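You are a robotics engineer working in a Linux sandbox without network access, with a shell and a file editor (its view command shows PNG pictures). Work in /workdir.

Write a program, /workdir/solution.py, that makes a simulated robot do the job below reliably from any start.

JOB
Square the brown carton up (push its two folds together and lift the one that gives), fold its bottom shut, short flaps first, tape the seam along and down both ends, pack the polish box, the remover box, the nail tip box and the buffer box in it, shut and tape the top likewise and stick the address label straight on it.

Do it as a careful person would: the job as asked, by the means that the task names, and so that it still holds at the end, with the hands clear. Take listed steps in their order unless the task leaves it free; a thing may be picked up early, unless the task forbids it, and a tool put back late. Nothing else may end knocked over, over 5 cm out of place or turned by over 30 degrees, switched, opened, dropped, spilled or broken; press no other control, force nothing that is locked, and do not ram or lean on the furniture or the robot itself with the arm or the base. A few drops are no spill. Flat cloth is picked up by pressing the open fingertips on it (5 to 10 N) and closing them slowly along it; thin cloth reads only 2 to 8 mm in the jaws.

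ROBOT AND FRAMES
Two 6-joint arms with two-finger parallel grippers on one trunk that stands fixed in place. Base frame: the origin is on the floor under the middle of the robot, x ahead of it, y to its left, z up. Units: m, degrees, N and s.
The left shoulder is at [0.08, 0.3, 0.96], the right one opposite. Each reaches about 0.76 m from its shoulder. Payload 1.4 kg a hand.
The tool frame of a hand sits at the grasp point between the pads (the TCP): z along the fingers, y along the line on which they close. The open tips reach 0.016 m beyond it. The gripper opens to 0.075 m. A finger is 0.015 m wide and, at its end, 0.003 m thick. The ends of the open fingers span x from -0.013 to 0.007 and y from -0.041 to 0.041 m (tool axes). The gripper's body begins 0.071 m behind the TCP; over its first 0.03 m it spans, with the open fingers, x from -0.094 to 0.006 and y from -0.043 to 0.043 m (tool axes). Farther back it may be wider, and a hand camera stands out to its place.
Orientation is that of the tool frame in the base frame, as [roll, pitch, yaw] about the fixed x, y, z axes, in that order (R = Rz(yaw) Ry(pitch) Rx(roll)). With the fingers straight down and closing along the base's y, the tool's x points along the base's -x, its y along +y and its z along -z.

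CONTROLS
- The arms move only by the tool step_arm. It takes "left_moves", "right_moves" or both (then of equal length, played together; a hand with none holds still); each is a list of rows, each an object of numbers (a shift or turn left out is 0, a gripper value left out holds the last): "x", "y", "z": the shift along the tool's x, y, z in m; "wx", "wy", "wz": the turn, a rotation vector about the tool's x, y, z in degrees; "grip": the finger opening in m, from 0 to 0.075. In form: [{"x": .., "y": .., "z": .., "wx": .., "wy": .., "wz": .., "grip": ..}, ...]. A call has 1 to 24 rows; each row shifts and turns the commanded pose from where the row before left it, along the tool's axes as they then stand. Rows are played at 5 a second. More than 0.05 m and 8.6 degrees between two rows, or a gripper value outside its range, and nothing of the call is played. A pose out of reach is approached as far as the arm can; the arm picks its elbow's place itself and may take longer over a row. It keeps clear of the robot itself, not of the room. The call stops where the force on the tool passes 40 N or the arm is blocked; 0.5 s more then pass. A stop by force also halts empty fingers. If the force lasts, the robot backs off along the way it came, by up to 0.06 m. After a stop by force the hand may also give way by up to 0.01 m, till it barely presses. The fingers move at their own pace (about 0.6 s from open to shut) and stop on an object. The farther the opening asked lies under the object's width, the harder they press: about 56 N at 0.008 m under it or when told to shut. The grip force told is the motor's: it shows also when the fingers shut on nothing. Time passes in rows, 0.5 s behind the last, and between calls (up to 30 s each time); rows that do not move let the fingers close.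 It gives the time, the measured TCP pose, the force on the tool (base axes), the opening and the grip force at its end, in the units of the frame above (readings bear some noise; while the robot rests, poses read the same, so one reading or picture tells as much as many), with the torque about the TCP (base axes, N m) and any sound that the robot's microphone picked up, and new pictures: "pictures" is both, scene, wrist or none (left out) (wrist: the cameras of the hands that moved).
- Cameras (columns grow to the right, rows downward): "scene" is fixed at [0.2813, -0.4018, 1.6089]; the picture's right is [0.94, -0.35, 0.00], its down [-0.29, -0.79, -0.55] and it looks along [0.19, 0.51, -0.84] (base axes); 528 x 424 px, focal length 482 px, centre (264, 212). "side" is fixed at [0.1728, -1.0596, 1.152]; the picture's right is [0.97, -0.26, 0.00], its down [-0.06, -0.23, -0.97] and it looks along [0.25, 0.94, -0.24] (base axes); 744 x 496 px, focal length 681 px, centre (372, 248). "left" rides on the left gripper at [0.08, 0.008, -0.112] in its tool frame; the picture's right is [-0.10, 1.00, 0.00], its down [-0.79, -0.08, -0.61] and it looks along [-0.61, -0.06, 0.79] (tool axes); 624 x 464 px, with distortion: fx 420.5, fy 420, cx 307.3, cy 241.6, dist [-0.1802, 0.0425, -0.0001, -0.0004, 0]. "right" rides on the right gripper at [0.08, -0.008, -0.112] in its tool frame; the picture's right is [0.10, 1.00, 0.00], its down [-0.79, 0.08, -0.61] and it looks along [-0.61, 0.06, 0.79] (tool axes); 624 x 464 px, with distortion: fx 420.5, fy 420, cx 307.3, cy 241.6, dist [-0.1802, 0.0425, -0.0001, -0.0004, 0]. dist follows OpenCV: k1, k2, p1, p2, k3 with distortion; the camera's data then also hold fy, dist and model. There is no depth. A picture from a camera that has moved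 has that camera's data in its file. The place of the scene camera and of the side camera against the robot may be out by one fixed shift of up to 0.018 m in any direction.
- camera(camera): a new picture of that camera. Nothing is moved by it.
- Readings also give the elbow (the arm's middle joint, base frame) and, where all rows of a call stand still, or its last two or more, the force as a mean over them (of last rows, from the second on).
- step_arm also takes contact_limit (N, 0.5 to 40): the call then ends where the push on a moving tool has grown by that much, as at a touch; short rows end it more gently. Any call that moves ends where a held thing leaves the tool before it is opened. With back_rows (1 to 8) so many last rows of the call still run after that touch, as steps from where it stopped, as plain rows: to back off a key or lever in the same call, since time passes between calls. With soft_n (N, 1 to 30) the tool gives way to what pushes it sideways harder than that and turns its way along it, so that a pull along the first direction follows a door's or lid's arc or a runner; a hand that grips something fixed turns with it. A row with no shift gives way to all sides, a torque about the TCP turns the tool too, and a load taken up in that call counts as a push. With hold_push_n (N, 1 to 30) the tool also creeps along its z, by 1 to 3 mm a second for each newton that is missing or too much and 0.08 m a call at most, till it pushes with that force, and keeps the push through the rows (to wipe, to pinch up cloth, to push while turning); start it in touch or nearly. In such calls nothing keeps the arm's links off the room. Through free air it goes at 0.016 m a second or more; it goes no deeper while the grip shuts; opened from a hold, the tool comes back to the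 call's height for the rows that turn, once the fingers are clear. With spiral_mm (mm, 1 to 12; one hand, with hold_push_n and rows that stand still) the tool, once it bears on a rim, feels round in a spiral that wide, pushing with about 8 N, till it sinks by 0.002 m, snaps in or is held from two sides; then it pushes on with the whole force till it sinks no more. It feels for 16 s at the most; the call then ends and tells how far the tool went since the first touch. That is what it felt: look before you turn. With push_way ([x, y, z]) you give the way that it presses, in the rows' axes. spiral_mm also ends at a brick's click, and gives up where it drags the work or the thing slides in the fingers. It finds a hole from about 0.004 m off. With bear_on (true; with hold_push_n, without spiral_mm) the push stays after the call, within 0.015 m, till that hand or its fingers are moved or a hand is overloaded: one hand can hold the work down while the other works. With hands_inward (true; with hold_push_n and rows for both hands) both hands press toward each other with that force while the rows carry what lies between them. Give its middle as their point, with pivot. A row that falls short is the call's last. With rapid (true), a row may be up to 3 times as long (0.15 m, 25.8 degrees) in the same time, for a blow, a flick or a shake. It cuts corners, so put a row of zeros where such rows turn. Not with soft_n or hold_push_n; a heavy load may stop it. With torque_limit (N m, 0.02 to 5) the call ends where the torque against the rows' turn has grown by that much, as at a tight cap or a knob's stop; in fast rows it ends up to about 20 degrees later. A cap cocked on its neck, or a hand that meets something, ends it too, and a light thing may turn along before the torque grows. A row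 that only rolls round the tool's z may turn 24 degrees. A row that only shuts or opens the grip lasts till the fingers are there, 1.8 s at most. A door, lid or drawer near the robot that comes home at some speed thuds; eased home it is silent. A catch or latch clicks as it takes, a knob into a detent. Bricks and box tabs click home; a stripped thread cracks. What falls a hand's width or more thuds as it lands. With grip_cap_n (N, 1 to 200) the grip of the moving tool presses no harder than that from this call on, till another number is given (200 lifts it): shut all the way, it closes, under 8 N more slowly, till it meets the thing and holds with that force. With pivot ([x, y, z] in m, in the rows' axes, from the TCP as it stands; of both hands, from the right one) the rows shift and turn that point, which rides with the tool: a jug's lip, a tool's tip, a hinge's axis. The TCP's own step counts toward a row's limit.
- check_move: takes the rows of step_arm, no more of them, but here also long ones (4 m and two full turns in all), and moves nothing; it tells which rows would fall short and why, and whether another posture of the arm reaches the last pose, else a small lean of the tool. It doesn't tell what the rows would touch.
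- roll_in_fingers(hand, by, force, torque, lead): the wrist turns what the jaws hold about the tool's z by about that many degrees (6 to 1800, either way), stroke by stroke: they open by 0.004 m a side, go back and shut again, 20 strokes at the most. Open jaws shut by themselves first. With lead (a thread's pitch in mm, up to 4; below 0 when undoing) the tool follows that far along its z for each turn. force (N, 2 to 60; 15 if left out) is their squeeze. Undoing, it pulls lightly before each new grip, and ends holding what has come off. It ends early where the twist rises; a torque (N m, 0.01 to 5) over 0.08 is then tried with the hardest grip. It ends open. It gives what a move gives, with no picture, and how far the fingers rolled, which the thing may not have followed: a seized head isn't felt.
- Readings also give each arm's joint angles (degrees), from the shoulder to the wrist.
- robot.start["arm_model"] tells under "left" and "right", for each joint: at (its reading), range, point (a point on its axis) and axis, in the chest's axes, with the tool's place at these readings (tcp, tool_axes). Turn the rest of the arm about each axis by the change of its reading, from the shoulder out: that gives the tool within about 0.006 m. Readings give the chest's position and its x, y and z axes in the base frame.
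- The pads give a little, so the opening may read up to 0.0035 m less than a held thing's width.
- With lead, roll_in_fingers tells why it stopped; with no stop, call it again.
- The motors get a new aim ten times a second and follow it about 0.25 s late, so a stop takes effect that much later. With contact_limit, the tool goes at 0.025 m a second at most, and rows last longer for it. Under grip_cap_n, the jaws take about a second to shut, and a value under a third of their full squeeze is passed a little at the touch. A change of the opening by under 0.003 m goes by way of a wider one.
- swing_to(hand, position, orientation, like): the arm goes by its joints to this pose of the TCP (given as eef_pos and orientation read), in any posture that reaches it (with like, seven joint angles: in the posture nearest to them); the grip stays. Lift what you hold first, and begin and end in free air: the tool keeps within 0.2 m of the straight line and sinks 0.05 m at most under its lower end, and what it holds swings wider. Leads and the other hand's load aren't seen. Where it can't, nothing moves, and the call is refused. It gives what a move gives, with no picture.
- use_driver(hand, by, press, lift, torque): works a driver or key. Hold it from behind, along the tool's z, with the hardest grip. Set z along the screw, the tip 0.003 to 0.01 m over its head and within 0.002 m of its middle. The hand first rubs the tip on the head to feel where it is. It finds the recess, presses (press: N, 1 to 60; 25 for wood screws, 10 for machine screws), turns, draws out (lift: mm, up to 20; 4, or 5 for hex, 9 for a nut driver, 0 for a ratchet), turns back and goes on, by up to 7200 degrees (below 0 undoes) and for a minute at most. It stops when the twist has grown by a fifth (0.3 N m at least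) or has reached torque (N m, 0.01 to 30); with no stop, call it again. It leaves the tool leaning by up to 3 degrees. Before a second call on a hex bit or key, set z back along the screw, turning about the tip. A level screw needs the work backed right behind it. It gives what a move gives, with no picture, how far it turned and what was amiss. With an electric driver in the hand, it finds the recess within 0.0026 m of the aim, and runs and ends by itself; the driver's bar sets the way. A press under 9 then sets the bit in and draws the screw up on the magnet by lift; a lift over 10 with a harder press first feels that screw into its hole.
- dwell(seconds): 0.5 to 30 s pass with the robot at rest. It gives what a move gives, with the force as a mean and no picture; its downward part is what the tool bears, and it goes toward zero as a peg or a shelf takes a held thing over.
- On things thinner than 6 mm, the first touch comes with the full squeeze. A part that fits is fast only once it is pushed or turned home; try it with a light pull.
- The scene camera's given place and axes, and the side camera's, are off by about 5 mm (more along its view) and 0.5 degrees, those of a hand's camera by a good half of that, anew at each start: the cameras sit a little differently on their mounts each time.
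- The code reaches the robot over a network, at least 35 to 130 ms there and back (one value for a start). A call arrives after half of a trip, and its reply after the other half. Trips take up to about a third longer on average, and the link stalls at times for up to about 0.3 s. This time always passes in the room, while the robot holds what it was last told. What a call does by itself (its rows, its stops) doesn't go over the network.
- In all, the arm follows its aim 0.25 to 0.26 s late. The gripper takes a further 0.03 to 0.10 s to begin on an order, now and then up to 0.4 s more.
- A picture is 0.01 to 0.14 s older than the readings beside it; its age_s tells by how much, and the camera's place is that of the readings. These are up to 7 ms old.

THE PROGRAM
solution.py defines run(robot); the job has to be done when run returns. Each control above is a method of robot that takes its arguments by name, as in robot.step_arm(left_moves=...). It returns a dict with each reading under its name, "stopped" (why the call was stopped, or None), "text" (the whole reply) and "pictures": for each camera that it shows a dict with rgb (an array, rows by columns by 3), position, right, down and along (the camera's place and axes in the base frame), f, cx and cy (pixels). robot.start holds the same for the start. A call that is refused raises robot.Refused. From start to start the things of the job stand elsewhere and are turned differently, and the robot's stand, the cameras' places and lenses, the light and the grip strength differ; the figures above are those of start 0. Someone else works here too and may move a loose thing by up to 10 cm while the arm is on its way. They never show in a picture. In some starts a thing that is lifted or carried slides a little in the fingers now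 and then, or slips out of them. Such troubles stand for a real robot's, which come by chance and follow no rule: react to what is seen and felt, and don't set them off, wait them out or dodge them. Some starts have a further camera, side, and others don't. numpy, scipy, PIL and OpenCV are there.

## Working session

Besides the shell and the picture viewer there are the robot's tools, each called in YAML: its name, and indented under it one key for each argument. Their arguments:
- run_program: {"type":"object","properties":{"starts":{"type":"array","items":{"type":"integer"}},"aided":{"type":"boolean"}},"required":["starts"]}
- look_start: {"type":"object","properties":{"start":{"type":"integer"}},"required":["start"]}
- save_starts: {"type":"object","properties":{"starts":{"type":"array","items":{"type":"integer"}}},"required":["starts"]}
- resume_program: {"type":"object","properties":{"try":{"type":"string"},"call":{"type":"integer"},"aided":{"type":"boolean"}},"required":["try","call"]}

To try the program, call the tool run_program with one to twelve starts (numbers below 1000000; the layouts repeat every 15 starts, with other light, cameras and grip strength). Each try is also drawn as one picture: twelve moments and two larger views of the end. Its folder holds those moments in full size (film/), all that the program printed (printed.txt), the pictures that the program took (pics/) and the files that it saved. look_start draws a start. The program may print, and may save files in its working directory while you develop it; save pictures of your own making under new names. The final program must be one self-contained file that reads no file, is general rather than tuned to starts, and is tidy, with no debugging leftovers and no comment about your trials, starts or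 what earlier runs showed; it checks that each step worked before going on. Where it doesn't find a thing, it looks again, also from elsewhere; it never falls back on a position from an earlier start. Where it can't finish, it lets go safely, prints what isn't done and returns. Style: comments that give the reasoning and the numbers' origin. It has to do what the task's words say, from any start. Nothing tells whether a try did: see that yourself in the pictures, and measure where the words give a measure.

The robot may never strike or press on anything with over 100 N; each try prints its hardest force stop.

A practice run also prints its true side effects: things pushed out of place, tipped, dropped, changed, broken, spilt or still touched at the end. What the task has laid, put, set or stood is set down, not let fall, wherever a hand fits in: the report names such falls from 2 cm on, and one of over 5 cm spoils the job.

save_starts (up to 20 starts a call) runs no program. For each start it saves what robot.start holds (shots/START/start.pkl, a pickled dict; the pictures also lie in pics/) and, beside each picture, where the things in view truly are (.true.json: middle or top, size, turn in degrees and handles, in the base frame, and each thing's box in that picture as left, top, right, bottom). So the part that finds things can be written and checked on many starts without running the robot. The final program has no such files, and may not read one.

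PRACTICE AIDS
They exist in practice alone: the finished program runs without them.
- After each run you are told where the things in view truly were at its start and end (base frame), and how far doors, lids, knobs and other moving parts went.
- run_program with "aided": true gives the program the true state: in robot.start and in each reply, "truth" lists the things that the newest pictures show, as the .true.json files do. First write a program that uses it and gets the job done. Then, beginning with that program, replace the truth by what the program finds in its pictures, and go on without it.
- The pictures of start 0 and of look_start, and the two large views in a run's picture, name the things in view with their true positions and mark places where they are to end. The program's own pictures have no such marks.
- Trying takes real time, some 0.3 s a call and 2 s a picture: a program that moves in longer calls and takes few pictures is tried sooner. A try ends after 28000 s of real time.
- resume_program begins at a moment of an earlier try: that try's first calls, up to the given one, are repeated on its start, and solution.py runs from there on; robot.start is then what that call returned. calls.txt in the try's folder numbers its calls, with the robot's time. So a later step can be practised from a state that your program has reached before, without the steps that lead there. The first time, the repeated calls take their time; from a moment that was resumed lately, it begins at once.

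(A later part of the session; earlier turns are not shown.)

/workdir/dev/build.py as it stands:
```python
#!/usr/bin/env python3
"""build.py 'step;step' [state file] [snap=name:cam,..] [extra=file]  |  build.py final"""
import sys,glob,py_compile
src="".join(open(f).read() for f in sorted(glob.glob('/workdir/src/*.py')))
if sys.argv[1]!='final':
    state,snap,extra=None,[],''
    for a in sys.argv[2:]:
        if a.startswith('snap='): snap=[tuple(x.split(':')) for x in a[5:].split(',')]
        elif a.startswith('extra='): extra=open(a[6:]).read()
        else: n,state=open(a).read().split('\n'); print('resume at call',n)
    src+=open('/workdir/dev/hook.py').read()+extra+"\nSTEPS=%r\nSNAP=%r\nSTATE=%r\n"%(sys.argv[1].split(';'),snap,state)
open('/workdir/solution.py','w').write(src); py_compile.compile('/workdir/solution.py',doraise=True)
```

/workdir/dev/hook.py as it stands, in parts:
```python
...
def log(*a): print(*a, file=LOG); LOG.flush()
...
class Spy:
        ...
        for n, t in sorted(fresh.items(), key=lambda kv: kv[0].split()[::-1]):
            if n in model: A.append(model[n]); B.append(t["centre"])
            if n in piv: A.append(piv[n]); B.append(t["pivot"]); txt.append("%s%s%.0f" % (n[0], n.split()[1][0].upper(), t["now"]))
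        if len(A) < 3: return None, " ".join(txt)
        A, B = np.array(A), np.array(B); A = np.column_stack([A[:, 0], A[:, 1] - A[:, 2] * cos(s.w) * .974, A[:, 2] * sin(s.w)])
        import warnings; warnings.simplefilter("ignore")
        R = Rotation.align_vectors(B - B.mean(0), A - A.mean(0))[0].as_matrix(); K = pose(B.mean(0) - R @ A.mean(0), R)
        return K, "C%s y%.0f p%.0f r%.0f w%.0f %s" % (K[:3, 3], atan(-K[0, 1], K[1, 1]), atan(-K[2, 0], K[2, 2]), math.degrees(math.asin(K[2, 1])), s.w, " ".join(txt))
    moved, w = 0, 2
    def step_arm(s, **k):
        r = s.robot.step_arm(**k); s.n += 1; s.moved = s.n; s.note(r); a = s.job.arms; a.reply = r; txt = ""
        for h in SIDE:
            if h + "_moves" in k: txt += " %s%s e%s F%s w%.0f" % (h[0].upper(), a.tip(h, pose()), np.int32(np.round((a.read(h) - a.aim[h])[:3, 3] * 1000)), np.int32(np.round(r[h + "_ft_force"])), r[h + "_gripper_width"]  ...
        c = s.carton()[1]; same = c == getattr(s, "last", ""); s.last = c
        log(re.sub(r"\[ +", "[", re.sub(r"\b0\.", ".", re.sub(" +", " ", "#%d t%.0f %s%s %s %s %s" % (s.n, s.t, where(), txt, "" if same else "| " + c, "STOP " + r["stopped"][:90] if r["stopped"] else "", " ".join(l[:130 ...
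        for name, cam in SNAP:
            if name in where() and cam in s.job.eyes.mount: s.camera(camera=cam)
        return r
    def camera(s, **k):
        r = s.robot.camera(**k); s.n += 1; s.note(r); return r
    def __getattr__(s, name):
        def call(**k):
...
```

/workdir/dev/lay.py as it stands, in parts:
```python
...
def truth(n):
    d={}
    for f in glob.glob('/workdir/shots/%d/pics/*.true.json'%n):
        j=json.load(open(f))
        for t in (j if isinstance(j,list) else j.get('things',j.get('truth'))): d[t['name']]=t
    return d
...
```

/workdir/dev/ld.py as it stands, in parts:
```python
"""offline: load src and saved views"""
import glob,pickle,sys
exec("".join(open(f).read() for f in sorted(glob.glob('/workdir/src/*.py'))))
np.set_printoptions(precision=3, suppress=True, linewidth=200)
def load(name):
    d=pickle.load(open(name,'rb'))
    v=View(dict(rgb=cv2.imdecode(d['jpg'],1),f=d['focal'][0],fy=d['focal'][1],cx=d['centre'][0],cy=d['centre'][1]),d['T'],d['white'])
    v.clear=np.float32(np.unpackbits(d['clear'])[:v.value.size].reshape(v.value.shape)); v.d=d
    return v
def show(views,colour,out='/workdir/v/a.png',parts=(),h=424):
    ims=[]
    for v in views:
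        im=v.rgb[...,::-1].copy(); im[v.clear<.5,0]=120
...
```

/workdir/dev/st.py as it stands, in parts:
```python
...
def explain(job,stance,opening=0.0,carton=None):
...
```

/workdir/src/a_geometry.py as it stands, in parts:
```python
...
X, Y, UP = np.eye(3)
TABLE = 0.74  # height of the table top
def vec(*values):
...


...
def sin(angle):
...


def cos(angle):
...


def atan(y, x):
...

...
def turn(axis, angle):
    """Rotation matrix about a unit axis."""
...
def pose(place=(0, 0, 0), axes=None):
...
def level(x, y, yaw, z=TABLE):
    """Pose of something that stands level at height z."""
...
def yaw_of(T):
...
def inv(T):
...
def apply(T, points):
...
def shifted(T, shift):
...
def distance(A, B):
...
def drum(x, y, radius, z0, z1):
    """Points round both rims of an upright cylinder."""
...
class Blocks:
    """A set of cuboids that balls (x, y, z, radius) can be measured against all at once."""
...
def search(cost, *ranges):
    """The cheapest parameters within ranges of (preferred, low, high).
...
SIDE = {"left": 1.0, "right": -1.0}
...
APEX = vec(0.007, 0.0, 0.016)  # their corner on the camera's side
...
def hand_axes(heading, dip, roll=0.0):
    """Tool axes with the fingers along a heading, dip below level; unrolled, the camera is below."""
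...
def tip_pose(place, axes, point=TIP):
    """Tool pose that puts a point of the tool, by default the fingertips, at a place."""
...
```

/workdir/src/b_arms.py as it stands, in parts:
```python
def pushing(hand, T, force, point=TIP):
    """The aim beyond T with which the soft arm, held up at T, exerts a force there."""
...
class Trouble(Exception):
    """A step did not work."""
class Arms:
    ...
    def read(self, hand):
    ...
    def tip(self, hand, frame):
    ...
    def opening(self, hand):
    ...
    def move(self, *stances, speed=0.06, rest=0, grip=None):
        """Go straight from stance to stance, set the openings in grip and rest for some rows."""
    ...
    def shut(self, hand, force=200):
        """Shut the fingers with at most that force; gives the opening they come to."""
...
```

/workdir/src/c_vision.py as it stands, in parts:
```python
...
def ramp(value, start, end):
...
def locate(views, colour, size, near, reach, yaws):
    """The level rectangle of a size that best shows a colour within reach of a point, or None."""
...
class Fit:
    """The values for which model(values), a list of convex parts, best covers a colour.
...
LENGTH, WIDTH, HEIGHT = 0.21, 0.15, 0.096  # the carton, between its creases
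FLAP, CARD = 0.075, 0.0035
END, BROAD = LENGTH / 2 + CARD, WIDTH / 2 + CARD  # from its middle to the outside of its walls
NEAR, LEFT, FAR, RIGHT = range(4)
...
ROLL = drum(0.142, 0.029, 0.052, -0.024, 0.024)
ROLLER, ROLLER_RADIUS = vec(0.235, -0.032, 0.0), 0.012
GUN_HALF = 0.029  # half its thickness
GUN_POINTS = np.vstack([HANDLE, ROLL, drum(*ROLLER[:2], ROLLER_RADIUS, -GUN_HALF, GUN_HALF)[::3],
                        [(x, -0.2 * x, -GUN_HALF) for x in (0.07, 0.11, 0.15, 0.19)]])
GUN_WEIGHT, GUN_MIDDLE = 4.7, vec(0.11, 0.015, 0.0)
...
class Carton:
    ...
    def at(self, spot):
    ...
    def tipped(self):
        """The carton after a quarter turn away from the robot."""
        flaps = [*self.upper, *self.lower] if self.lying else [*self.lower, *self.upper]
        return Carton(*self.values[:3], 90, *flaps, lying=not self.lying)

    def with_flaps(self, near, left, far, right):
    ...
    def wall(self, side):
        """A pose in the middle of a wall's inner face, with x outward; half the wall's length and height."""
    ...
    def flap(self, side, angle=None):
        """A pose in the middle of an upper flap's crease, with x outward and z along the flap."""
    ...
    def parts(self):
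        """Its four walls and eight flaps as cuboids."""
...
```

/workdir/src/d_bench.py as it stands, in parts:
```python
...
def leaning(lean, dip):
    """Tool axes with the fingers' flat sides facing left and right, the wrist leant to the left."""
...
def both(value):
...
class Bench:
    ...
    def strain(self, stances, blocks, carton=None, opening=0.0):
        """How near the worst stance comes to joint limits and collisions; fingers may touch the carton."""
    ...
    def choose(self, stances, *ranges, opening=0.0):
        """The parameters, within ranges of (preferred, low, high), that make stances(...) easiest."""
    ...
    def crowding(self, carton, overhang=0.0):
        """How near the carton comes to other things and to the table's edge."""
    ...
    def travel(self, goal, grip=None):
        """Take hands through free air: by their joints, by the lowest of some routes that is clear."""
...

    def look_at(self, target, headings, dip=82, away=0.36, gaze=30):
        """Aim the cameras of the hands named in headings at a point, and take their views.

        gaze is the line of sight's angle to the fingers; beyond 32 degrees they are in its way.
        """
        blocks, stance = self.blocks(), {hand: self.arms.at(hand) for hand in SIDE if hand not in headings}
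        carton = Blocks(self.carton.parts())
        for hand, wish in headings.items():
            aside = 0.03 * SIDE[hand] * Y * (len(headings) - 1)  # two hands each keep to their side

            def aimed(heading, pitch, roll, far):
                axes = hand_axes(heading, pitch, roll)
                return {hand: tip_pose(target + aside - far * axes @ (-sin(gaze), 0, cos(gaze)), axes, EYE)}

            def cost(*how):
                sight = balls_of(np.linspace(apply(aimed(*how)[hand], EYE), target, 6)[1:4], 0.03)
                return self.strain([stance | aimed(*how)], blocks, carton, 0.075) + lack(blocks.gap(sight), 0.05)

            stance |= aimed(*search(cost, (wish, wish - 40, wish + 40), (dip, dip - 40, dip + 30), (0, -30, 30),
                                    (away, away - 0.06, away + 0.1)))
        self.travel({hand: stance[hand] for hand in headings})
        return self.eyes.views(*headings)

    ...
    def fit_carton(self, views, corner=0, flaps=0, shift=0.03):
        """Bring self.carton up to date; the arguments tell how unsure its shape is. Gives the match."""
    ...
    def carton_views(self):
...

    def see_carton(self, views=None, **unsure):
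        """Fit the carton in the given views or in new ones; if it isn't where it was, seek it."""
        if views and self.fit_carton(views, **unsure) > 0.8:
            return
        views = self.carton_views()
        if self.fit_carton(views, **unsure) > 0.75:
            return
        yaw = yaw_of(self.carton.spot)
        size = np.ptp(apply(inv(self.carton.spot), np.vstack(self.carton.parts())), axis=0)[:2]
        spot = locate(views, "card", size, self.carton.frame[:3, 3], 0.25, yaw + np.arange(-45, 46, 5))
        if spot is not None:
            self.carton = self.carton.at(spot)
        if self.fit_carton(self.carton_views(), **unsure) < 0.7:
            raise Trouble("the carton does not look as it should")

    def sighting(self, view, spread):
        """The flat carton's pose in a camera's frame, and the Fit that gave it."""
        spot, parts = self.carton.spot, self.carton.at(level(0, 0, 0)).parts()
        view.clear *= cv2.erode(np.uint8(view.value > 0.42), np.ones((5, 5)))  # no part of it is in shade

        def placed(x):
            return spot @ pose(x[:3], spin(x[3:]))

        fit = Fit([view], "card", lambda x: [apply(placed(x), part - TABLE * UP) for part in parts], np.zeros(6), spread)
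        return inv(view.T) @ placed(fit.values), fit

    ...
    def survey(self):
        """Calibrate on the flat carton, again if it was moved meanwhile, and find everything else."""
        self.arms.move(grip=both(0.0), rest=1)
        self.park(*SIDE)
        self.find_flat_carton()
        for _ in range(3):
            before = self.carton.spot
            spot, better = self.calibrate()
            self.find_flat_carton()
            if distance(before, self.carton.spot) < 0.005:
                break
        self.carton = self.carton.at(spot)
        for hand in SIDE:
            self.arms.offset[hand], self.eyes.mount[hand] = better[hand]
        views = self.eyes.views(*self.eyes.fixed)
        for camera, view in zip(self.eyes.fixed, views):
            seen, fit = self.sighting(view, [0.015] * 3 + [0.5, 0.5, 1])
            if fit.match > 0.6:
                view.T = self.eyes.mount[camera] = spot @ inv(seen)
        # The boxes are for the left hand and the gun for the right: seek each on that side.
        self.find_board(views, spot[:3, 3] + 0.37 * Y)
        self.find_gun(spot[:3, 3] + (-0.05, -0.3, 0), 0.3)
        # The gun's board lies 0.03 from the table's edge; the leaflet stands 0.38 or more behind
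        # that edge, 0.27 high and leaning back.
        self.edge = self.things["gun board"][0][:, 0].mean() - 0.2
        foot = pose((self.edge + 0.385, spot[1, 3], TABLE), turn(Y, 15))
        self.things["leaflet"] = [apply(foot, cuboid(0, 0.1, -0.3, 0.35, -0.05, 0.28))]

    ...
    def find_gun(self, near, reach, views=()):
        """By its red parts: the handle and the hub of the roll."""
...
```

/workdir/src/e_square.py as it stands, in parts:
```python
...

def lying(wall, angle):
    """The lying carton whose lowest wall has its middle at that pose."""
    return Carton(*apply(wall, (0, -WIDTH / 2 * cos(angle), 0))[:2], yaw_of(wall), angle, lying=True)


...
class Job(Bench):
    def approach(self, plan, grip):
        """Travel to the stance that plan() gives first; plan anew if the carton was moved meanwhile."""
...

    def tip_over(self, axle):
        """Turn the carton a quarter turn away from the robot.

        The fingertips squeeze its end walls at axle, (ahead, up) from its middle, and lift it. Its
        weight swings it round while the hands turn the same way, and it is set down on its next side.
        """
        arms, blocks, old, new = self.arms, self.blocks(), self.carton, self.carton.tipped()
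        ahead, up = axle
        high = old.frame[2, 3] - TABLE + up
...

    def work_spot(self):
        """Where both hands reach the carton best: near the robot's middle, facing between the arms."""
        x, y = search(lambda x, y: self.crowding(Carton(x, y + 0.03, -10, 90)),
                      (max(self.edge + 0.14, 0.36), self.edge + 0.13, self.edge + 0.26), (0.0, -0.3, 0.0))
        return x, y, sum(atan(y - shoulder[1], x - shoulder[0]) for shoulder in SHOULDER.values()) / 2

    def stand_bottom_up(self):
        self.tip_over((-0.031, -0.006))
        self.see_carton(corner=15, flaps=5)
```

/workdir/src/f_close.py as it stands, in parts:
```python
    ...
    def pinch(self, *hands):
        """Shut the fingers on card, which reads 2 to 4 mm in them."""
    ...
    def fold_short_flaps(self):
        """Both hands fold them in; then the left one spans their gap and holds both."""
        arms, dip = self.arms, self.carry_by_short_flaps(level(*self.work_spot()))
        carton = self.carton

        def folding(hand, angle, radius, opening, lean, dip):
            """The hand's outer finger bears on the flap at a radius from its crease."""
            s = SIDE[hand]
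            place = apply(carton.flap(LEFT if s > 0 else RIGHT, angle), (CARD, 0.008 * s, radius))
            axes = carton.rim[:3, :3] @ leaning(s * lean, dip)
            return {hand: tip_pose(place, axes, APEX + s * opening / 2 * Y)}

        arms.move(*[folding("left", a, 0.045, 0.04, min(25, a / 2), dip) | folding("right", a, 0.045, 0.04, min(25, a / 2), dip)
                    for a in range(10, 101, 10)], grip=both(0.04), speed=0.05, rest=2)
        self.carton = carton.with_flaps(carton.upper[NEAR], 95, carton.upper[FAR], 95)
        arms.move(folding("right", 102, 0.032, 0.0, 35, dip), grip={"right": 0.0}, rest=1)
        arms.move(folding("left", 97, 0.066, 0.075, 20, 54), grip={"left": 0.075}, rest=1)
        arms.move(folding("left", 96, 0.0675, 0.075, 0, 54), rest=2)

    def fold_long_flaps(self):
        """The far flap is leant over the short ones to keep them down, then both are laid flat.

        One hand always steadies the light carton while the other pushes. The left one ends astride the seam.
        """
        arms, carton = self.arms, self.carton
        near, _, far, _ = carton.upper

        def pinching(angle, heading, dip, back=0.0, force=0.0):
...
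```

View /workdir/v/a.png

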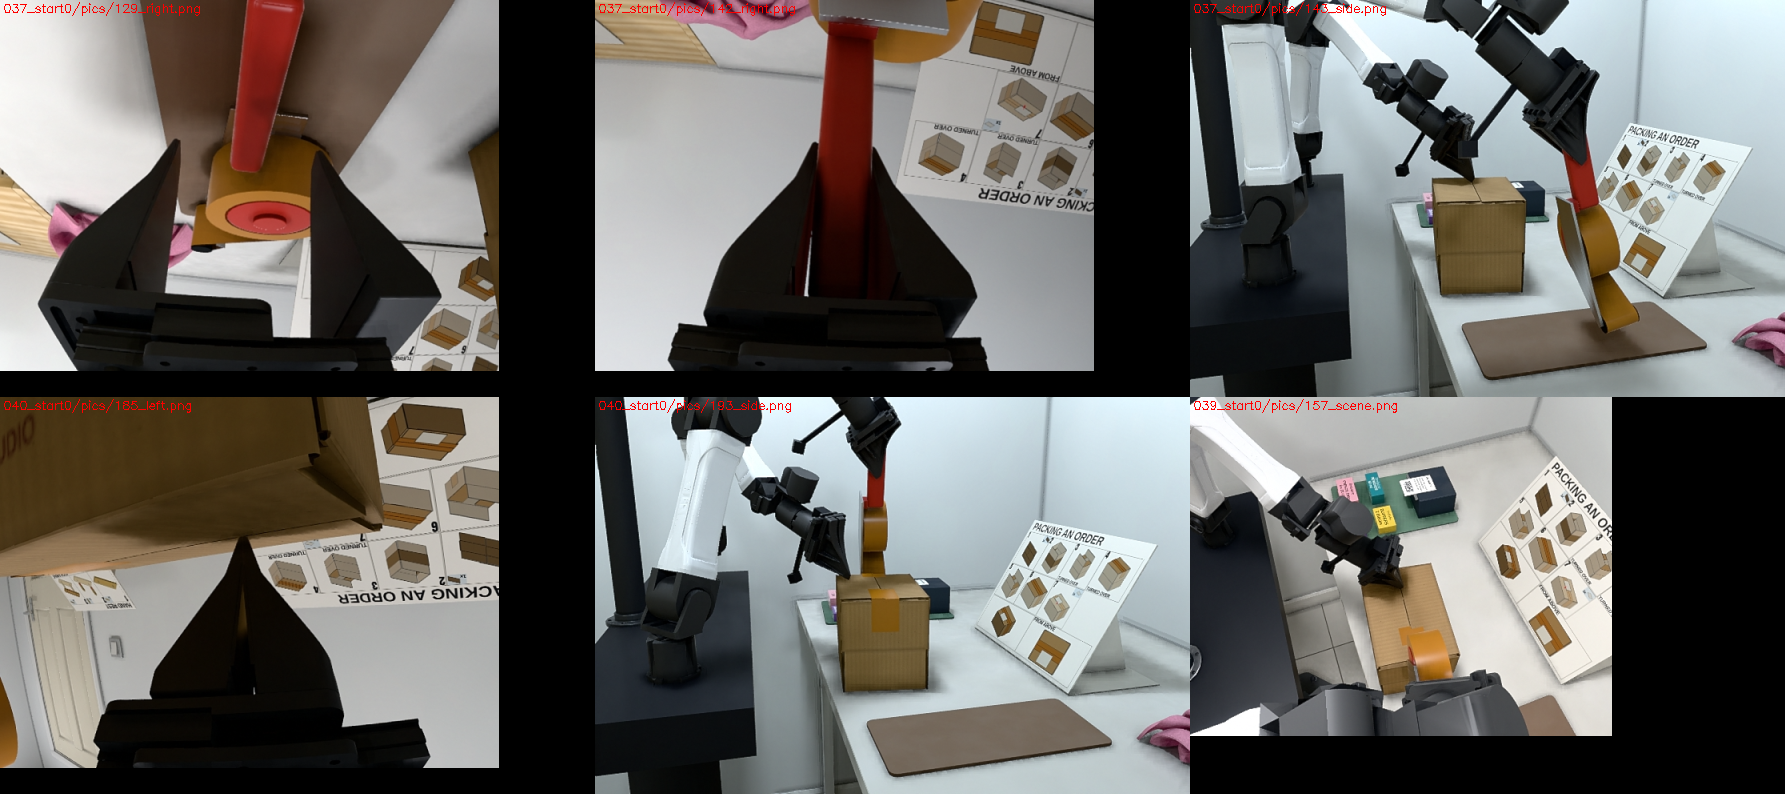

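```bash
cd /workdir && cat > dev/ed.py <<'E'
"""ed(file, old, new): exact single replacement; cut(file, a, b, new): replace from a up to (not including) b"""
def ed(f,old,new):
    p='/workdir/src/'+f if '/' not in f else f
    import glob; p=glob.glob(p+'*')[0]; s=open(p).read(); assert s.count(old)==1,(f,old[:60],s.count(old)); open(p,'w').write(s.replace(old,new))
def cut(f,a,b,new):
    p='/workdir/src/'+f if '/' not in f else f
    import glob; p=glob.glob(p+'*')[0]; s=open(p).read(); assert s.count(a)==1,(f,a[:60],s.count(a)); i=s.index(a); j=s.index(b,i+1) if b else len(s); open(p,'w').write(s[:i]+new+s[j:])
E
python3 - <<'E'
exec(open('/workdir/dev/ed.py').read())
ed('c_','''GUN_HALF = 0.029  # half its thickness
''','''LEAD = np.vstack([drum(*ROLLER[:2], ROLLER_RADIUS, -0.024, 0.024), ROLL[4:6]])  # tape from roll to roller
GUN_HALF = 0.029  # half its thickness
NOSE = ROLLER + (ROLLER_RADIUS, 0, -GUN_HALF)  # what stays on the board when the handle is lifted
''')
ed('c_','''        flaps = [*self.upper, *self.lower] if self.lying else [*self.lower, *self.upper]
''','''        flaps = self.values[4:] if self.lying else self.values[4:][[6, 5, 4, 7, 2, 1, 0, 3]]
''')
cut('d_','    def see_carton(','    def sighting(','''    def see_carton(self, views=None, or_else=(), **unsure):
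        """Fit the carton in the given views or in new ones; if it isn't where it was, seek it.

        or_else lists other states that it may be in.
        """
        if views and self.fit_carton(views, **unsure) > 0.8:
            return
        states = [self.carton, *or_else]
        for attempt in range(4):
            views, found = self.carton_views(), []
            for state in states:
                size = np.ptp(apply(inv(state.spot), np.vstack(state.parts())), axis=0)[:2]
                spot = locate(views, "card", size, state.frame[:3, 3], 0.3,
                              yaw_of(state.spot) + np.arange(-45, 46, 5)) if attempt == 1 else None
                self.carton = state if spot is None else state.at(spot)
                found.append((self.fit_carton(views, **unsure), self.carton))
            match, self.carton = max(found, key=lambda fit: fit[0])
            if match > 0.8 - 0.03 * attempt and attempt != 1:
                return
            if attempt:
                states = [state.at(self.carton.spot) for state in states]
        raise Trouble("the carton does not look as it should")

''')
ed('d_','''    def look_at(self''','''    def back_off(self):
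        """After a mishap: empty hands let go of the card and draw back; a loaded one rises."""
        arms = self.arms
        arms.move({hand: arms.at(hand) for hand in SIDE}, rest=3,
                  grip={hand: min(arms.opening(hand) + 0.012, 0.075) for hand in SIDE
                        if hand not in arms.load and arms.opening(hand) > 0.0012})
        arms.move({hand: shifted(arms.at(hand) @ pose(-0.04 * UP * (hand not in arms.load)), 0.03 * UP) for hand in SIDE})

    def look_at(self''')
cut('e_','    def tip_over(self, axle):','    def work_spot(','''    def turn_over(self, axle, **unsure):
        """Turn the carton a quarter turn away from the robot, and see that it did turn."""
        for _ in range(4):
            old = self.carton
            try:
                self.tip_over(axle)
            except Trouble:
                self.back_off()
            here = old.at(self.carton.spot)
            self.carton = here.tipped()
            self.see_carton(or_else=[here], **unsure)
            if self.carton.lying != old.lying:
                return
        raise Trouble("the carton does not turn over")

    def tip_over(self, axle):
        """The fingertips squeeze the end walls at axle, (ahead, up) from the carton's middle, and lift it.

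        Its weight swings it round while the hands turn the same way, and it is set down on its next side.
        """
        arms, blocks, old, new = self.arms, self.blocks(), self.carton, self.carton.tipped()
        ahead, up = axle
        high = old.frame[2, 3] - TABLE + up
        low = new.frame[2, 3] - TABLE - ahead
        corners = apply(inv(old.spot), np.vstack(old.parts())) - (ahead, 0, high)
        swing = math.hypot(corners[:, 0].max(), high) + 0.012
        # While no flaps hold it square, squeezing a little askew keeps the tube from folding up.
        askew = 0.006 * (max(*old.upper, *old.lower) < 60)

        def ends(spot, x, z, dip, lean, force=0.0, out=0.0, turned=0.0):
            stance = {}
            for hand, s in SIDE.items():
                place = vec(x, s * (END + 0.001 + out), z) - s * askew * turn(Y, turned) @ UP
                T = spot @ tip_pose(place, turn(Y, dip - 90) @ leaning(s * lean, 90))
                stance[hand] = pushing(hand, T, -s * force * spot[:3, 1])
            return stance

        def plan():
            start = self.carton.spot
            how = search(lambda *how: self.strain([ends(start, ahead, high, *how, out=out) for out in (0, 0.02)], blocks),
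                         (55, 40, 95), (40, 30, 55))
            return ends(start, ahead, high + 0.03, *how, out=0.035), start, *how

        def cost(x, y, yaw, level_dip, steep, lean):
            spot = level(x, y, yaw)
            return self.crowding(new.at(spot), 0.05 * new.lying) + self.strain(
                [ends(spot, up, swing, level_dip, lean), ends(spot, up, swing, steep, lean),
                 ends(spot, up, low, steep, lean, out=0.025)], blocks)

        x, y, yaw = self.work_spot()
        *place, level_dip, steep, lean = search(
            cost, (x + 0.04 * new.lying, x - 0.03, x + 0.1), (y, y - 0.1, y + 0.05), (yaw, yaw - 20, yaw + 20),
            (43, 30, 60), (88, 65, 90), (40, 30, 55))
        spot = level(*place)
        start, *first = self.approach(plan, both(0.0))
        arms.move(ends(start, ahead, high, *first, out=0.015), ends(start, ahead, high, *first),
                  ends(start, ahead, high, *first, 11), speed=0.045, rest=3)
        arms.move(ends(start, ahead, high + 0.03, *first, 11), rest=1)
        if np.linalg.norm(arms.tip("left", start) - arms.tip("right", start)) < LENGTH - 0.018:
            raise Trouble("the carton is not between the fingers")
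        self.carton = new.at(spot)
        arms.move(ends(spot, up, swing, level_dip, lean, 11, turned=45), rest=2)
        # One hand at a time: the tip that stays still slips, which lets the weight do its part.
        arms.move({"right": ends(spot, up, swing, steep, lean, 11, turned=70)["right"]},
                  ends(spot, up, swing, steep, lean, 11, turned=90), rest=2)
        arms.move(ends(spot, up, low - 0.001, steep, lean, 11, turned=90), speed=0.045, rest=2)
        arms.move(ends(spot, up, low, steep, lean, turned=90), ends(spot, up, low, steep, lean, out=0.025), speed=0.04)

''')
ed('e_','''        self.tip_over((-0.031, -0.006))
        self.see_carton(corner=15, flaps=5)
''','''        self.turn_over((-0.031, -0.006), corner=15, flaps=5)

    def stand_upright(self):
        self.turn_over((-0.055, -0.012), flaps=5)
        self.turn_over((-0.033, -0.015), flaps=8)
''')
cut('f_','        arms.move(*[folding("left", a, 0.045, 0.04','    def fold_long_flaps','''        arms.move(*[folding("left", a, 0.045, 0.04, min(25, a / 2), dip) | folding("right", a, 0.045, 0.04, min(25, a / 2), dip)
                    for a in range(10, 101, 10)], grip=both(0.04), speed=0.05, rest=2)
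        self.carton = carton.with_flaps(carton.upper[NEAR], 95, carton.upper[FAR], 95)
        arms.move(folding("right", 102, 0.032, 0.0, 35, dip), grip={"right": 0.0}, rest=1)
        arms.move(folding("left", 97, 0.066, 0.075, 20, 54), grip={"left": 0.075}, rest=1)
        arms.move(folding("left", 96, 0.0675, 0.075, 0, 54), rest=2)

''')
E
cat > /tmp/t.py <<'E'
exec(open('/workdir/dev/st.py').read())
job=state('/workdir/runs/051_start1/state_fold_short_flaps.txt')
for spot in ((.487,-.134,-11),(.45,-.134,-11),(.45,-.134,-25),(.45,-.2,-20),(.45,-.2,-35)):
  carton=job.carton.at(level(*spot))
  for dip in (40,47,54,62):
    place = apply(carton.flap(LEFT, 96), (CARD, 0.008, .0675))
    st={'left':tip_pose(place, carton.rim[:3, :3] @ leaning(0, dip), APEX + .0375 * Y)}
    st['right']=carton.flap(FAR, 45) @ tip_pose((CARD / 2, -0.08, 0.042), hand_axes(90, 30))
    print(spot,dip,explain(job,st,.04,carton))
E
python3 /tmp/t.py
```

```text
(0.487, -0.134, -11) 40 l arm7-carton 2; r arm3-carton 13
(0.487, -0.134, -11) 47 l arm7-carton 9; r arm3-carton 13
(0.487, -0.134, -11) 54 l q2=10; l arm5-carton 10; r arm3-carton 13
(0.487, -0.134, -11) 62 l q2=-20; l arm7-carton -1; r arm3-carton 13
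(0.45, -0.134, -11) 40 l arm7-carton 2; r arm3-carton 13
(0.45, -0.134, -11) 47 l arm7-carton 9; r arm3-carton 13
(0.45, -0.134, -11) 54 l arm4-carton 13; r arm3-carton 13
(0.45, -0.134, -11) 62 l q2=1; r arm3-carton 13
(0.45, -0.134, -25) 40 l arm7-carton 2; r arm3-carton 13
(0.45, -0.134, -25) 47 l arm7-carton 9; r arm3-carton 13
(0.45, -0.134, -25) 54 l arm4-carton 13; r arm3-carton 13
(0.45, -0.134, -25) 62 l q2=12; r arm3-carton 13
(0.45, -0.2, -20) 40 l arm7-carton 2; r arm3-carton 13
(0.45, -0.2, -20) 47 l q2=16; l arm5-carton 6; r arm3-carton 13
(0.45, -0.2, -20) 54 l q2=-11; l arm7-carton 2; r arm3-carton 13
(0.45, -0.2, -20) 62 l q2=-42; l arm8-carton 10; r arm3-carton 13
(0.45, -0.2, -35) 40 l arm7-carton 2; r arm3-carton 13
(0.45, -0.2, -35) 47 l arm7-carton 9; r arm3-carton 13
(0.45, -0.2, -35) 54 l q2=3; l arm5-carton 2; r arm3-carton 13
(0.45, -0.2, -35) 62 l q2=-32; l arm8-carton 13; r arm3-carton 13
```

```bash
cd /workdir && python3 - <<'E'
exec(open('/workdir/dev/ed.py').read())
ed('f_','then the left one spans','then the right one spans')
cut('f_','        arms.move(folding("right", 102','',
'''        arms.move(folding("left", 102, 0.032, 0.0, 35, dip), grip={"left": 0.0}, rest=1)
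        arms.move(folding("right", 97, 0.066, 0.075, 20, 54), grip={"right": 0.075}, rest=1)
        arms.move(folding("right", 96, 0.0675, 0.075, 0, 54), rest=2)

    def fold_long_flaps(self):
        """The far flap is leant over the short ones to keep them down, then both are laid flat.

        One hand always steadies the light carton while the other pushes. The left one ends astride the seam.
        """
        arms, carton = self.arms, self.carton
        near, _, far, _ = carton.upper

        def pinching(angle, heading, dip, back=0.0, force=0.0):
            T = carton.flap(FAR, angle) @ tip_pose((CARD / 2, 0.08, 0.042), hand_axes(heading, dip)) @ pose(-back * UP)
            return {"left": pushing("left", T, -force * carton.rim[:3, 0])}

        def pressing(hand, angle, heading, dip, force=0.0, off=0.0):
            flap = carton.flap(FAR if hand == "left" else NEAR, angle)
            T = tip_pose(apply(flap, (CARD + 0.001 + off, 0.055, 0.058)), carton.rim[:3, :3] @ hand_axes(heading, dip), APEX)
            return {hand: pushing(hand, T, -force * flap[:3, 0], APEX)}

        def lay_flat(hand, start, how):
            self.travel(pressing(hand, start, *how, off=0.02), {hand: 0.0})
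            for angles in (np.linspace(start, 90, 10), [90]):
                arms.move(*[pressing(hand, a, *how, 6 if len(angles) > 1 else 12)
                            | (pinching(45, *grasp, force=4 * cos(a)) if hand == "right" else pressing("right", 90, *right, 12))
                            for a in angles], speed=0.05, rest=2)
            if apply(inv(carton.rim) @ arms.at(hand), APEX)[2] > 0.014:
                raise Trouble("a long flap does not lie flat")

        spanning = {"right": arms.at("right")}
        grasp = self.choose(lambda *how: [spanning | pinching(a, *how) for a in (far, 45)], (-90, -90, -90), (30, 10, 50), opening=0.04)
        self.travel(pinching(far, *grasp, back=0.05), {"left": 0.045})
        arms.move(pinching(far, *grasp))
        self.pinch("left")
        arms.move(*[pinching(a, *grasp) for a in np.linspace(far, 45, 6)], rest=2)
        self.carton = carton.with_flaps(near, 90, 45, 90)

        right = self.choose(lambda *how: [pinching(45, *grasp) | pressing("right", a, *how) for a in (near, 90)],
                            (75, 55, 100), (48, 35, 65))
        lay_flat("right", near, right)
        arms.move(pinching(55, *grasp), rest=4)
        arms.move(pinching(25, *grasp))
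        arms.move(grip={"left": 0.03}, rest=2)
        arms.move(pinching(25, *grasp, back=0.05), speed=0.1)
        self.carton = carton.with_flaps(90, 90, 20, 90)
        left = self.choose(lambda *how: [pressing("right", 90, *right) | pressing("left", a, *how) for a in (10, 90)],
                           (-90, -110, -75), (45, 30, 65))
        lay_flat("left", 10, left)
        self.carton = carton.with_flaps(90, 90, 90, 90)

        astride = carton.rim @ tip_pose((0, 0.06, CARD), hand_axes(*left), APEX)
        arms.move({"left": pushing("left", astride, -5 * UP, APEX)}, grip={"left": 0.04}, rest=2)
        arms.move({"left": pushing("left", astride, -16 * UP, APEX)}, rest=1)
        arms.move(pressing("right", 90, *right, off=0.05))
''')
E
cat > src/g_tape.py <<'E'

    # ----- taping

    def close_in(self, name, plan, find, grip):
        """Travel to the stance that plan() gives first, until the thing is seen from there where expected."""
        for _ in range(5):
            stance, *chosen = plan()
            self.travel(stance, grip)
            before = self.places[name]
            find(before[:3, 3], 0.16, self.eyes.views(*stance))
            if distance(before, self.places[name]) < 0.015:
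                return chosen
        raise Trouble(f"the {name} does not keep still")

    def swinging(self, gun, grasp, tilt, dip):
        """The right hand at a point of the gun's handle, which is lifted to a tilt while the nose stays put."""
        T = gun @ pose(NOSE + turn(Y, tilt) @ (grasp - NOSE), hand_axes(0, dip))
        return {"right": pushing("right", T, GUN_WEIGHT * (0.3 + 0.25 * cos(tilt)) * UP, np.zeros(3))}

    def plan_swing(self, gun, hold):
        """The hand's dip with the gun lying, and the gun's tilt when the hand has come to its hold."""
        blocks, grasp, angle = self.blocks("gun", "gun board"), hold[:3, 3], -atan(hold[2, 2], hold[0, 2])

        def way(dip, tilt, count=4):
            return [self.swinging(gun, grasp, *both) for both in np.linspace((0, dip), (tilt, tilt + angle), count)]

        return way(*search(lambda *how: self.strain(way(*how), blocks, Blocks(self.carton.parts()), 0.03),
                           (65, 45, 95), (72, 62, 76)), 16)

    def take_gun(self, angle):
        """The gun lies on its side and the wrist can't turn it upright: it has to swivel between the fingers.

        So the handle is lifted in a light grip, round the nose, until it is at that angle to the fingers.
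        """
        arms, hold = self.arms, pose((-0.005, 0, -0.003), hand_axes(0, angle))

        def plan():
            return {"right": shifted(self.plan_swing(self.places["gun"], hold)[0]["right"], (-0.03, 0, 0.09))},

        for _ in range(3):
            self.close_in("gun", plan, self.find_gun, {"right": 0.07})
            way = self.plan_swing(self.places["gun"], hold)
            arms.move({"right": shifted(way[0]["right"], 0.05 * UP)}, {"right": shifted(way[0]["right"], -0.002 * UP)}, rest=1)
            if 0.015 < arms.shut("right", 10) < 0.028:
                break
            arms.move({"right": shifted(way[0]["right"], 0.05 * UP)}, grip={"right": 0.07})
        else:
            raise Trouble("the gun's handle is not between the fingers")
        arms.move(*way, speed=0.07, rest=3)
        arms.shut("right")
        self.things.pop("gun")
        self.bear_gun(hold)
        arms.move({"right": shifted(arms.at("right"), 0.04 * UP)})

    def bear_gun(self, hold):
        self.hold = hold
        self.arms.load["right"] = apply(inv(hold), GUN_POINTS), GUN_WEIGHT, apply(inv(hold), GUN_MIDDLE)

    def put_gun_back(self):
        """Stand it on its nose where it lay and let the handle down the way it was lifted."""
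        arms, gun = self.arms, self.places["gun"]
        load = arms.load.pop("right")
        way = self.plan_swing(gun, self.hold)
        arms.load["right"] = load
        self.travel({"right": shifted(way[-1]["right"], 0.04 * UP)})
        arms.move({"right": shifted(way[-1]["right"], -0.005 * UP)}, speed=0.04, rest=2)
        del arms.load["right"]
        arms.move(way[-1], rest=1)
        arms.shut("right", 10)
        arms.move(*way[::-1], {"right": shifted(way[0]["right"], -0.005 * UP)}, speed=0.07, rest=2)
        arms.shut("right")
        arms.move(grip={"right": 0.05}, rest=3)
        arms.move({"right": shifted(way[0]["right"], (-0.03, 0, 0.09))}, speed=0.1, rest=2, grip={"right": 0.07})
        self.find_gun(gun[:3, 3], 0.16, self.eyes.views("right"))

    def rolling(self, hold, along, tilt, force=0.0, off=0.0, aside=0.0):
        """The right hand with the gun's roller on the tape's line, its handle tilted to the right.

        along counts from the middle of the seam to the left, and on down the end walls.
        """
        rim, s = self.carton.rim, math.copysign(1, along)
        outward = turn(X, -s * 90 * ramp(abs(along), END - 0.001, END + 0.001)) @ UP
        place = vec(aside, s * min(abs(along), END), CARD - max(0.0, abs(along) - END))
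        axes = np.column_stack([(0, sin(tilt), -cos(tilt)), (0, cos(tilt), sin(tilt)), X])
        T = rim @ tip_pose(place + (ROLLER_RADIUS + off) * outward, axes, ROLLER) @ hold
        return {"right": pushing("right", T, -force * rim[:3, :3] @ outward, apply(inv(hold), ROLLER))}

    def steadying(self, x, y, heading, dip, force=0.0, off=0.0):
        """The left hand's shut fingers on top of the carton."""
        T = self.carton.rim @ tip_pose((x, y, CARD + off), hand_axes(heading, dip), APEX)
        return {"left": pushing("left", T, -force * UP, APEX)}

    def plan_taping(self):
        """The gun's angle to the fingers, and its tilt at both ends of each stretch of tape."""
        blocks, carton = self.blocks("gun"), Blocks(self.carton.parts())

        def tilt_at(angle, along, wish):
            self.bear_gun(pose((-0.005, 0, -0.003), hand_axes(0, angle)))
            costs = {tilt: self.strain([self.rolling(self.hold, along, tilt, off=off) for off in (0, 0.02)], blocks, carton)
                     + ((tilt - wish[0]) / 60) ** 2 for tilt in np.linspace(*wish[1:], 9)}
            del self.arms.load["right"]
            return min((cost, tilt) for tilt, cost in costs.items())

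        plans = {angle: np.array([[tilt_at(angle, along, wish) for along in ends] for *ends, wish in STRETCHES])
                 for angle in range(-35, -65, -4)}
        angle = min(plans, key=lambda angle: plans[angle][..., 0].sum())
        log("taping", angle, plans[angle].reshape(-1, 2).T.round(1).tolist())
        return angle, plans[angle][..., 1]

    def measure_hold(self):
        """See from the roll and its tape how the gun lies in the fingers."""
        hand, hold = self.arms.at("right"), self.hold

        def held(x):
            return shifted(hold, (x[0], 0, x[1])) @ pose(axes=turn(Y, x[2]))

        fit = Fit(self.eyes.views("left", *self.eyes.fixed), "tape",
                  lambda x: [apply(hand @ inv(held(x)), part) for part in (ROLL, LEAD)], np.zeros(3), (0.004, 0.003, 5))
        if fit.match > 0.4:
            self.bear_gun(held(fit.values))

    def roll(self, stretches, tilts, aside):
        """Lay tape on neighbouring stretches. The roller is eased round the edge, where it would slip off."""
        arms = self.arms

        def at(along, tilt, force=0.0, off=0.0):
            return self.rolling(self.hold, along, tilt, force, off, aside)

        for (start, end, _), (first, last) in zip(stretches, tilts):
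            if start != stretches[0][0]:
                arms.move(at(math.copysign(END, start), first, off=0.015))
            force = 8 if abs(start) < END else 4.5
            arms.move(at(start, first, off=0.012), rest=2)
            SPY.gun(self, at(start, first))
            arms.move(at(start, first), at(start, first, force), speed=0.04, rest=2)
            SPY.gun(self, at(start, first))
            arms.move(*[at(*both, force) for both in np.linspace((start, first), (end, last), 6)], speed=0.03, rest=2)
            SPY.gun(self, at(end, last))
            arms.move(at(end, last), at(end, last, off=0.015))

    def tape_seam(self):
        """Two strips that overlap in the middle: the first has to hold the flaps before the left hand can leave them."""
        arms = self.arms
        views = self.look_at(self.carton.frame[:3, 3], {"right": yaw_of(self.carton.spot) + 75}, away=0.38)
        self.fit_carton(views + self.eyes.views(*self.eyes.fixed), shift=0.015)
        angle, tilts = self.plan_taping()
        self.take_gun(angle)
        self.travel(self.rolling(self.hold, -0.06, tilts[2, 0], off=0.05))
        self.measure_hold()
        self.roll(STRETCHES[2:], tilts[2:], 0.0)

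        ends = [(along, tilt) for (*ends, _), pair in zip(STRETCHES[:2], tilts) for along, tilt in zip(ends, pair)]
        blocks, carton = self.blocks(), Blocks(self.carton.parts())

        def cost(*how):
            return self.strain([self.steadying(*how) | self.rolling(self.hold, *end) for end in ends], blocks, carton)

        how = min((search(cost, (x, x - 0.008, x + 0.008), (0.03, -0.06, 0.08), (heading, heading - 35, heading + 35), (25, 12, 45))
                   for x, heading in ((-0.056, -25), (0.058, -130))), key=lambda how: cost(*how))
        arms.move(self.rolling(self.hold, -END, tilts[3, 0], off=0.04), speed=0.1)
        arms.move({"left": shifted(arms.at("left"), 0.03 * UP)})
        self.travel(self.steadying(*how, off=0.025), {"left": 0.0})
        self.fit_carton(self.eyes.views("left", *self.eyes.fixed), shift=0.006)
        arms.move(self.steadying(*how), self.steadying(*how, 14), speed=0.04, rest=1)
        arms.move(*[self.rolling(self.hold, *end, off=0.025) for end in (ends[3], ends[2], (END, tilts[0, 1]), ends[1], ends[0])], speed=0.1)
        self.roll(STRETCHES[:2], tilts[:2], 0.0)
        arms.move(self.rolling(self.hold, -0.08, tilts[2, 1], off=0.04), speed=0.1)
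        arms.move(self.steadying(*how), self.steadying(*how, off=0.03))
        self.put_gun_back()
        self.see_carton()
E
python3 - <<'E'
exec(open('/workdir/dev/ed.py').read())
ed('e_','''def lying(wall, angle):''','''# The tape's line from left to right: up the left wall, along the two halves of the seam and down the
# right wall. For each stretch its ends and the gun's (preferred, least, most) tilt: beyond these
# the handle or the roll would touch the carton, or the roll the hand that holds the flaps.
STRETCHES = ((END + 0.062, END + 0.01, (8, -10, 14)), (END - 0.012, -0.02, (30, 10, 55)),
             (0.008, 0.012 - END, (48, 42, 60)), (-END - 0.01, -END - 0.062, (54, 48, 70)))


def lying(wall, angle):''')
ed('/workdir/dev/hook.py','''    moved, w = 0, 2
''','''    moved, w = 0, 2
    def gun(s, job, stance):
        rim = job.carton.rim; G = job.arms.at("right") @ inv(job.hold); want = apply(inv(rim) @ stance["right"] @ inv(job.hold), ROLLER); g = s.truth["red tape gun"]
        h = vec(*g["handles"][0])
        log("   roller off", np.int32(1000 * (apply(inv(rim) @ G, ROLLER) - want)), "true handle,centre in gun frame", apply(inv(G), h), apply(inv(G), g["centre"]), "" if g["n"] == s.n else "stale", "carton err", None if s.carton()[0] is None else apply(inv(job.carton.frame), s.carton()[0][:3, 3]))
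''')
E
dev/build.py 'survey;square_up;stand_bottom_up;fold_short_flaps;fold_long_flaps;tape_seam' snap=roll:side,take_gun:side,put_gun_back:side
```

```text
(no output)
```

run_program:
  starts: [0,3]
  aided: true

```text
start 0: the program ran to its end; ended at 184 s after 92 calls; force stops 0; side effects: order front bottom is still touched; picture: runs/052_start0/film.png
truly, at the start (base frame, m): brown carton middle [0.474, 0.01, 0.742], turned -90.0 degrees; polish box middle [0.404, 0.431, 0.763], turned -95.0 degrees; brown carton inside top [0.432, 0.01, 0.818], turned -90.0 degrees; remover box middle [0.486, 0.424, 0.765], turned -95.0 degrees; nail tip box middle [0.394, 0.309, 0.757], turned -95.0 degrees; buffer box middle [0.476, 0.302, 0.759], turned -95.0 degrees; address label middle [0.59, 0.341, 0.821], turned -95.0 degrees; brown carton front bottom flap middle [0.388, 0.01, 0.742], turned to 0.0 degrees (shut 90.0, open 0.0); brown carton left bottom flap middle [0.392, 0.04, 0.748], turned to 0.0 degrees (shut 90.0, open 0.0); brown carton back bottom flap middle [0.388, -0.14, 0.751], turned to 0.0 degrees (shut 90.0, open 0.0); brown carton right bottom flap middle [0.392, -0.17, 0.744], turned to -0.0 degrees (shut 90.0, open 0.0); brown carton left wall middle [0.474, 0.04, 0.748], turned to 2.0 degrees (shut 90.0, open 0.0); brown carton back wall middle [0.475, -0.14, 0.751], turned to 178.0 degrees (shut 90.0, open 0.0); brown carton right wall middle [0.475, -0.17, 0.744], turned to 2.0 degrees (shut 90.0, open 0.0); green work board middle [0.524, 0.366, 0.743], turned -95.0 degrees; brown carton left top flap middle [0.557, 0.04, 0.748], turned to 0.0 degrees (shut 90.0, open 0.0)
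truly, at the end (base frame, m): brown carton middle [0.362, -0.047, 0.864], turned -94.0 degrees; polish box middle [0.404, 0.431, 0.763], turned -95.0 degrees; brown carton inside top [0.439, -0.052, 0.906], turned -94.0 degrees; remover box middle [0.486, 0.424, 0.765], turned -95.0 degrees; nail tip box middle [0.394, 0.309, 0.757], turned -95.0 degrees; buffer box middle [0.476, 0.302, 0.759], turned -95.0 degrees; address label middle [0.59, 0.341, 0.821], turned -95.0 degrees; brown carton left bottom flap middle [0.447, 0.065, 0.944], turned to -18.3 degrees (shut 90.0, open 0.0); brown carton left wall middle [0.446, 0.053, 0.864], turned to 88.6 degrees (shut 90.0, open 0.0); brown carton front bottom flap middle [0.361, -0.047, 0.95], turned to -1.5 degrees (shut 90.0, open 0.0); brown carton back bottom flap middle [0.515, -0.061, 0.95], turned to 0.0 degrees (shut 90.0, open 0.0); brown carton back wall middle [0.515, -0.061, 0.864], turned to 91.4 degrees (shut 90.0, open 0.0); brown carton right bottom flap middle [0.433, -0.138, 0.939], turned to 36.5 degrees (shut 90.0, open 0.0); brown carton left top flap middle [0.446, 0.053, 0.781], turned to -0.1 degrees (shut 90.0, open 0.0); brown carton front top flap middle [0.363, -0.047, 0.778], turned to 1.4 degrees (shut 90.0, open 0.0); brown carton right wall middle [0.431, -0.161, 0.864], turned to 88.6 degrees (shut 90.0, open 0.0)
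truly, parts that move: brown carton front bottom flap turns from 90 (shut) to 0 (open) degrees: 0 at the start, -8.6 to 0.1 on the way, -1.5 at the end; brown carton left bottom flap turns from 90 (shut) to 0 (open) degrees: 0 at the start, -38.4 to 40.4 on the way, -18.3 at the end; brown carton back bottom flap turns from 90 (shut) to 0 (open) degrees: 0 at the start, 0 to 0 on the way, 0 at the end; brown carton right bottom flap turns from 90 (shut) to 0 (open) degrees: -0 at the start, -2 to 76.9 on the way, 36.5 at the end; brown carton left wall turns from 90 (shut) to 0 (open) degrees: 2 at the start, 2 to 135 on the way, 88.6 at the end; brown carton back wall turns from 90 (shut) to 0 (open) degrees: 178 at the start, 45 to 178 on the way, 91.4 at the end; brown carton right wall turns from 90 (shut) to 0 (open) degrees: 2 at the start, 2 to 135 on the way, 88.6 at the end; brown carton left top flap turns from 90 (shut) to 0 (open) degrees: 0 at the start, -0.1 to 0 on the way, -0.1 at the end
FAILED fold_long_flaps Trouble('a flap is not between the fingers')
C[ 0.439 -0.054  0.864] y-4 p90 r0 w89 bB0 fB-2 lB-18 rB36 fT1 lT-0

start 3: the program ran to its end; ended at 252 s after 123 calls; force stops 0; side effects: order back bottom is still touched; picture: runs/052_start3/film.png
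truly, at the start (base frame, m): brown carton middle [0.328, -0.053, 0.742], turned -78.0 degrees; polish box middle [0.563, 0.154, 0.763], turned 85.0 degrees; brown carton inside top [0.287, -0.062, 0.818], turned -78.0 degrees; remover box middle [0.48, 0.161, 0.765], turned 85.0 degrees; nail tip box middle [0.573, 0.276, 0.757], turned 85.0 degrees; buffer box middle [0.491, 0.283, 0.759], turned 85.0 degrees; address label middle [0.377, 0.245, 0.821], turned 85.0 degrees; label feeder middle [0.339, 0.248, 0.783], turned 85.0 degrees; brown carton left wall middle [0.322, -0.024, 0.748], turned to 2.0 degrees (shut 90.0, open 0.0); brown carton back wall middle [0.36, -0.2, 0.751], turned to 178.0 degrees (shut 90.0, open 0.0); brown carton front bottom flap middle [0.244, -0.071, 0.742], turned to 0.0 degrees (shut 90.0, open 0.0); brown carton left bottom flap middle [0.241, -0.041, 0.748], turned to 0.0 degrees (shut 90.0, open 0.0); brown carton back bottom flap middle [0.275, -0.218, 0.751], turned to 0.0 degrees (shut 90.0, open 0.0); green work board middle [0.443, 0.219, 0.743], turned 85.0 degrees; brown carton front top flap middle [0.413, -0.035, 0.742], turned to 0.0 degrees (shut 90.0, open 0.0); brown carton left top flap middle [0.402, -0.006, 0.748], turned to 0.0 degrees (shut 90.0, open 0.0)
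truly, at the end (base frame, m): brown carton middle [0.39, -0.016, 0.897], turned -106.0 degrees; polish box middle [0.563, 0.154, 0.763], turned 85.0 degrees; brown carton inside top [0.45, -0.062, 0.94], turned -106.0 degrees; remover box middle [0.481, 0.162, 0.765], turned 86.0 degrees; nail tip box middle [0.573, 0.276, 0.757], turned 85.0 degrees; buffer box middle [0.491, 0.283, 0.759], turned 85.0 degrees; address label middle [0.377, 0.245, 0.821], turned 85.0 degrees; brown carton left bottom flap middle [0.462, -0.012, 0.994], turned to 65.1 degrees (shut 90.0, open 0.0); brown carton front bottom flap middle [0.371, -0.058, 0.97], turned to 6.2 degrees (shut 90.0, open 0.0); brown carton right bottom flap middle [0.429, -0.129, 0.917], turned to 64.8 degrees (shut 90.0, open 0.0); brown carton back bottom flap middle [0.507, -0.107, 0.985], turned to 6.3 degrees (shut 90.0, open 0.0); brown carton left wall middle [0.486, 0.045, 0.963], turned to 89.9 degrees (shut 90.0, open 0.0); brown carton right wall middle [0.437, -0.128, 0.848], turned to 89.9 degrees (shut 90.0, open 0.0); brown carton back wall middle [0.534, -0.068, 0.913], turned to 90.1 degrees (shut 90.0, open 0.0); brown carton front top flap middle [0.417, 0.024, 0.826], turned to 6.9 degrees (shut 90.0, open 0.0); brown carton right top flap middle [0.459, -0.088, 0.779], turned to 1.4 degrees (shut 90.0, open 0.0)
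truly, parts that move: brown carton left wall turns from 90 (shut) to 0 (open) degrees: 2 at the start, 2 to 135 on the way, 89.9 at the end; brown carton back wall turns from 90 (shut) to 0 (open) degrees: 178 at the start, 45 to 178 on the way, 90.1 at the end; brown carton front bottom flap turns from 90 (shut) to 0 (open) degrees: 0 at the start, -1.5 to 22.8 on the way, 6.2 at the end; brown carton left bottom flap turns from 90 (shut) to 0 (open) degrees: 0 at the start, 0 to 95.4 on the way, 65.1 at the end; brown carton back bottom flap turns from 90 (shut) to 0 (open) degrees: 0 at the start, -1.5 to 49.8 on the way, 6.3 at the end; brown carton front top flap turns from 90 (shut) to 0 (open) degrees: 0 at the start, -14.6 to 10.3 on the way, 6.9 at the end; brown carton left top flap turns from 90 (shut) to 0 (open) degrees: 0 at the start, 0 to 0 on the way, -0 at the end; brown carton right bottom flap turns from 90 (shut) to 0 (open) degrees: -0 at the start, -2.2 to 96.8 on the way, 64.8 at the end
FAILED fold_long_flaps Trouble('stopped in row 6 (left hand): the arm was blocked; the commanded pose is now the measured o
C[ 0.462 -0.042  0.905] y-16 p83 r32 w90 bB6 fB6 lB65 rB65 fT7 rT1
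```

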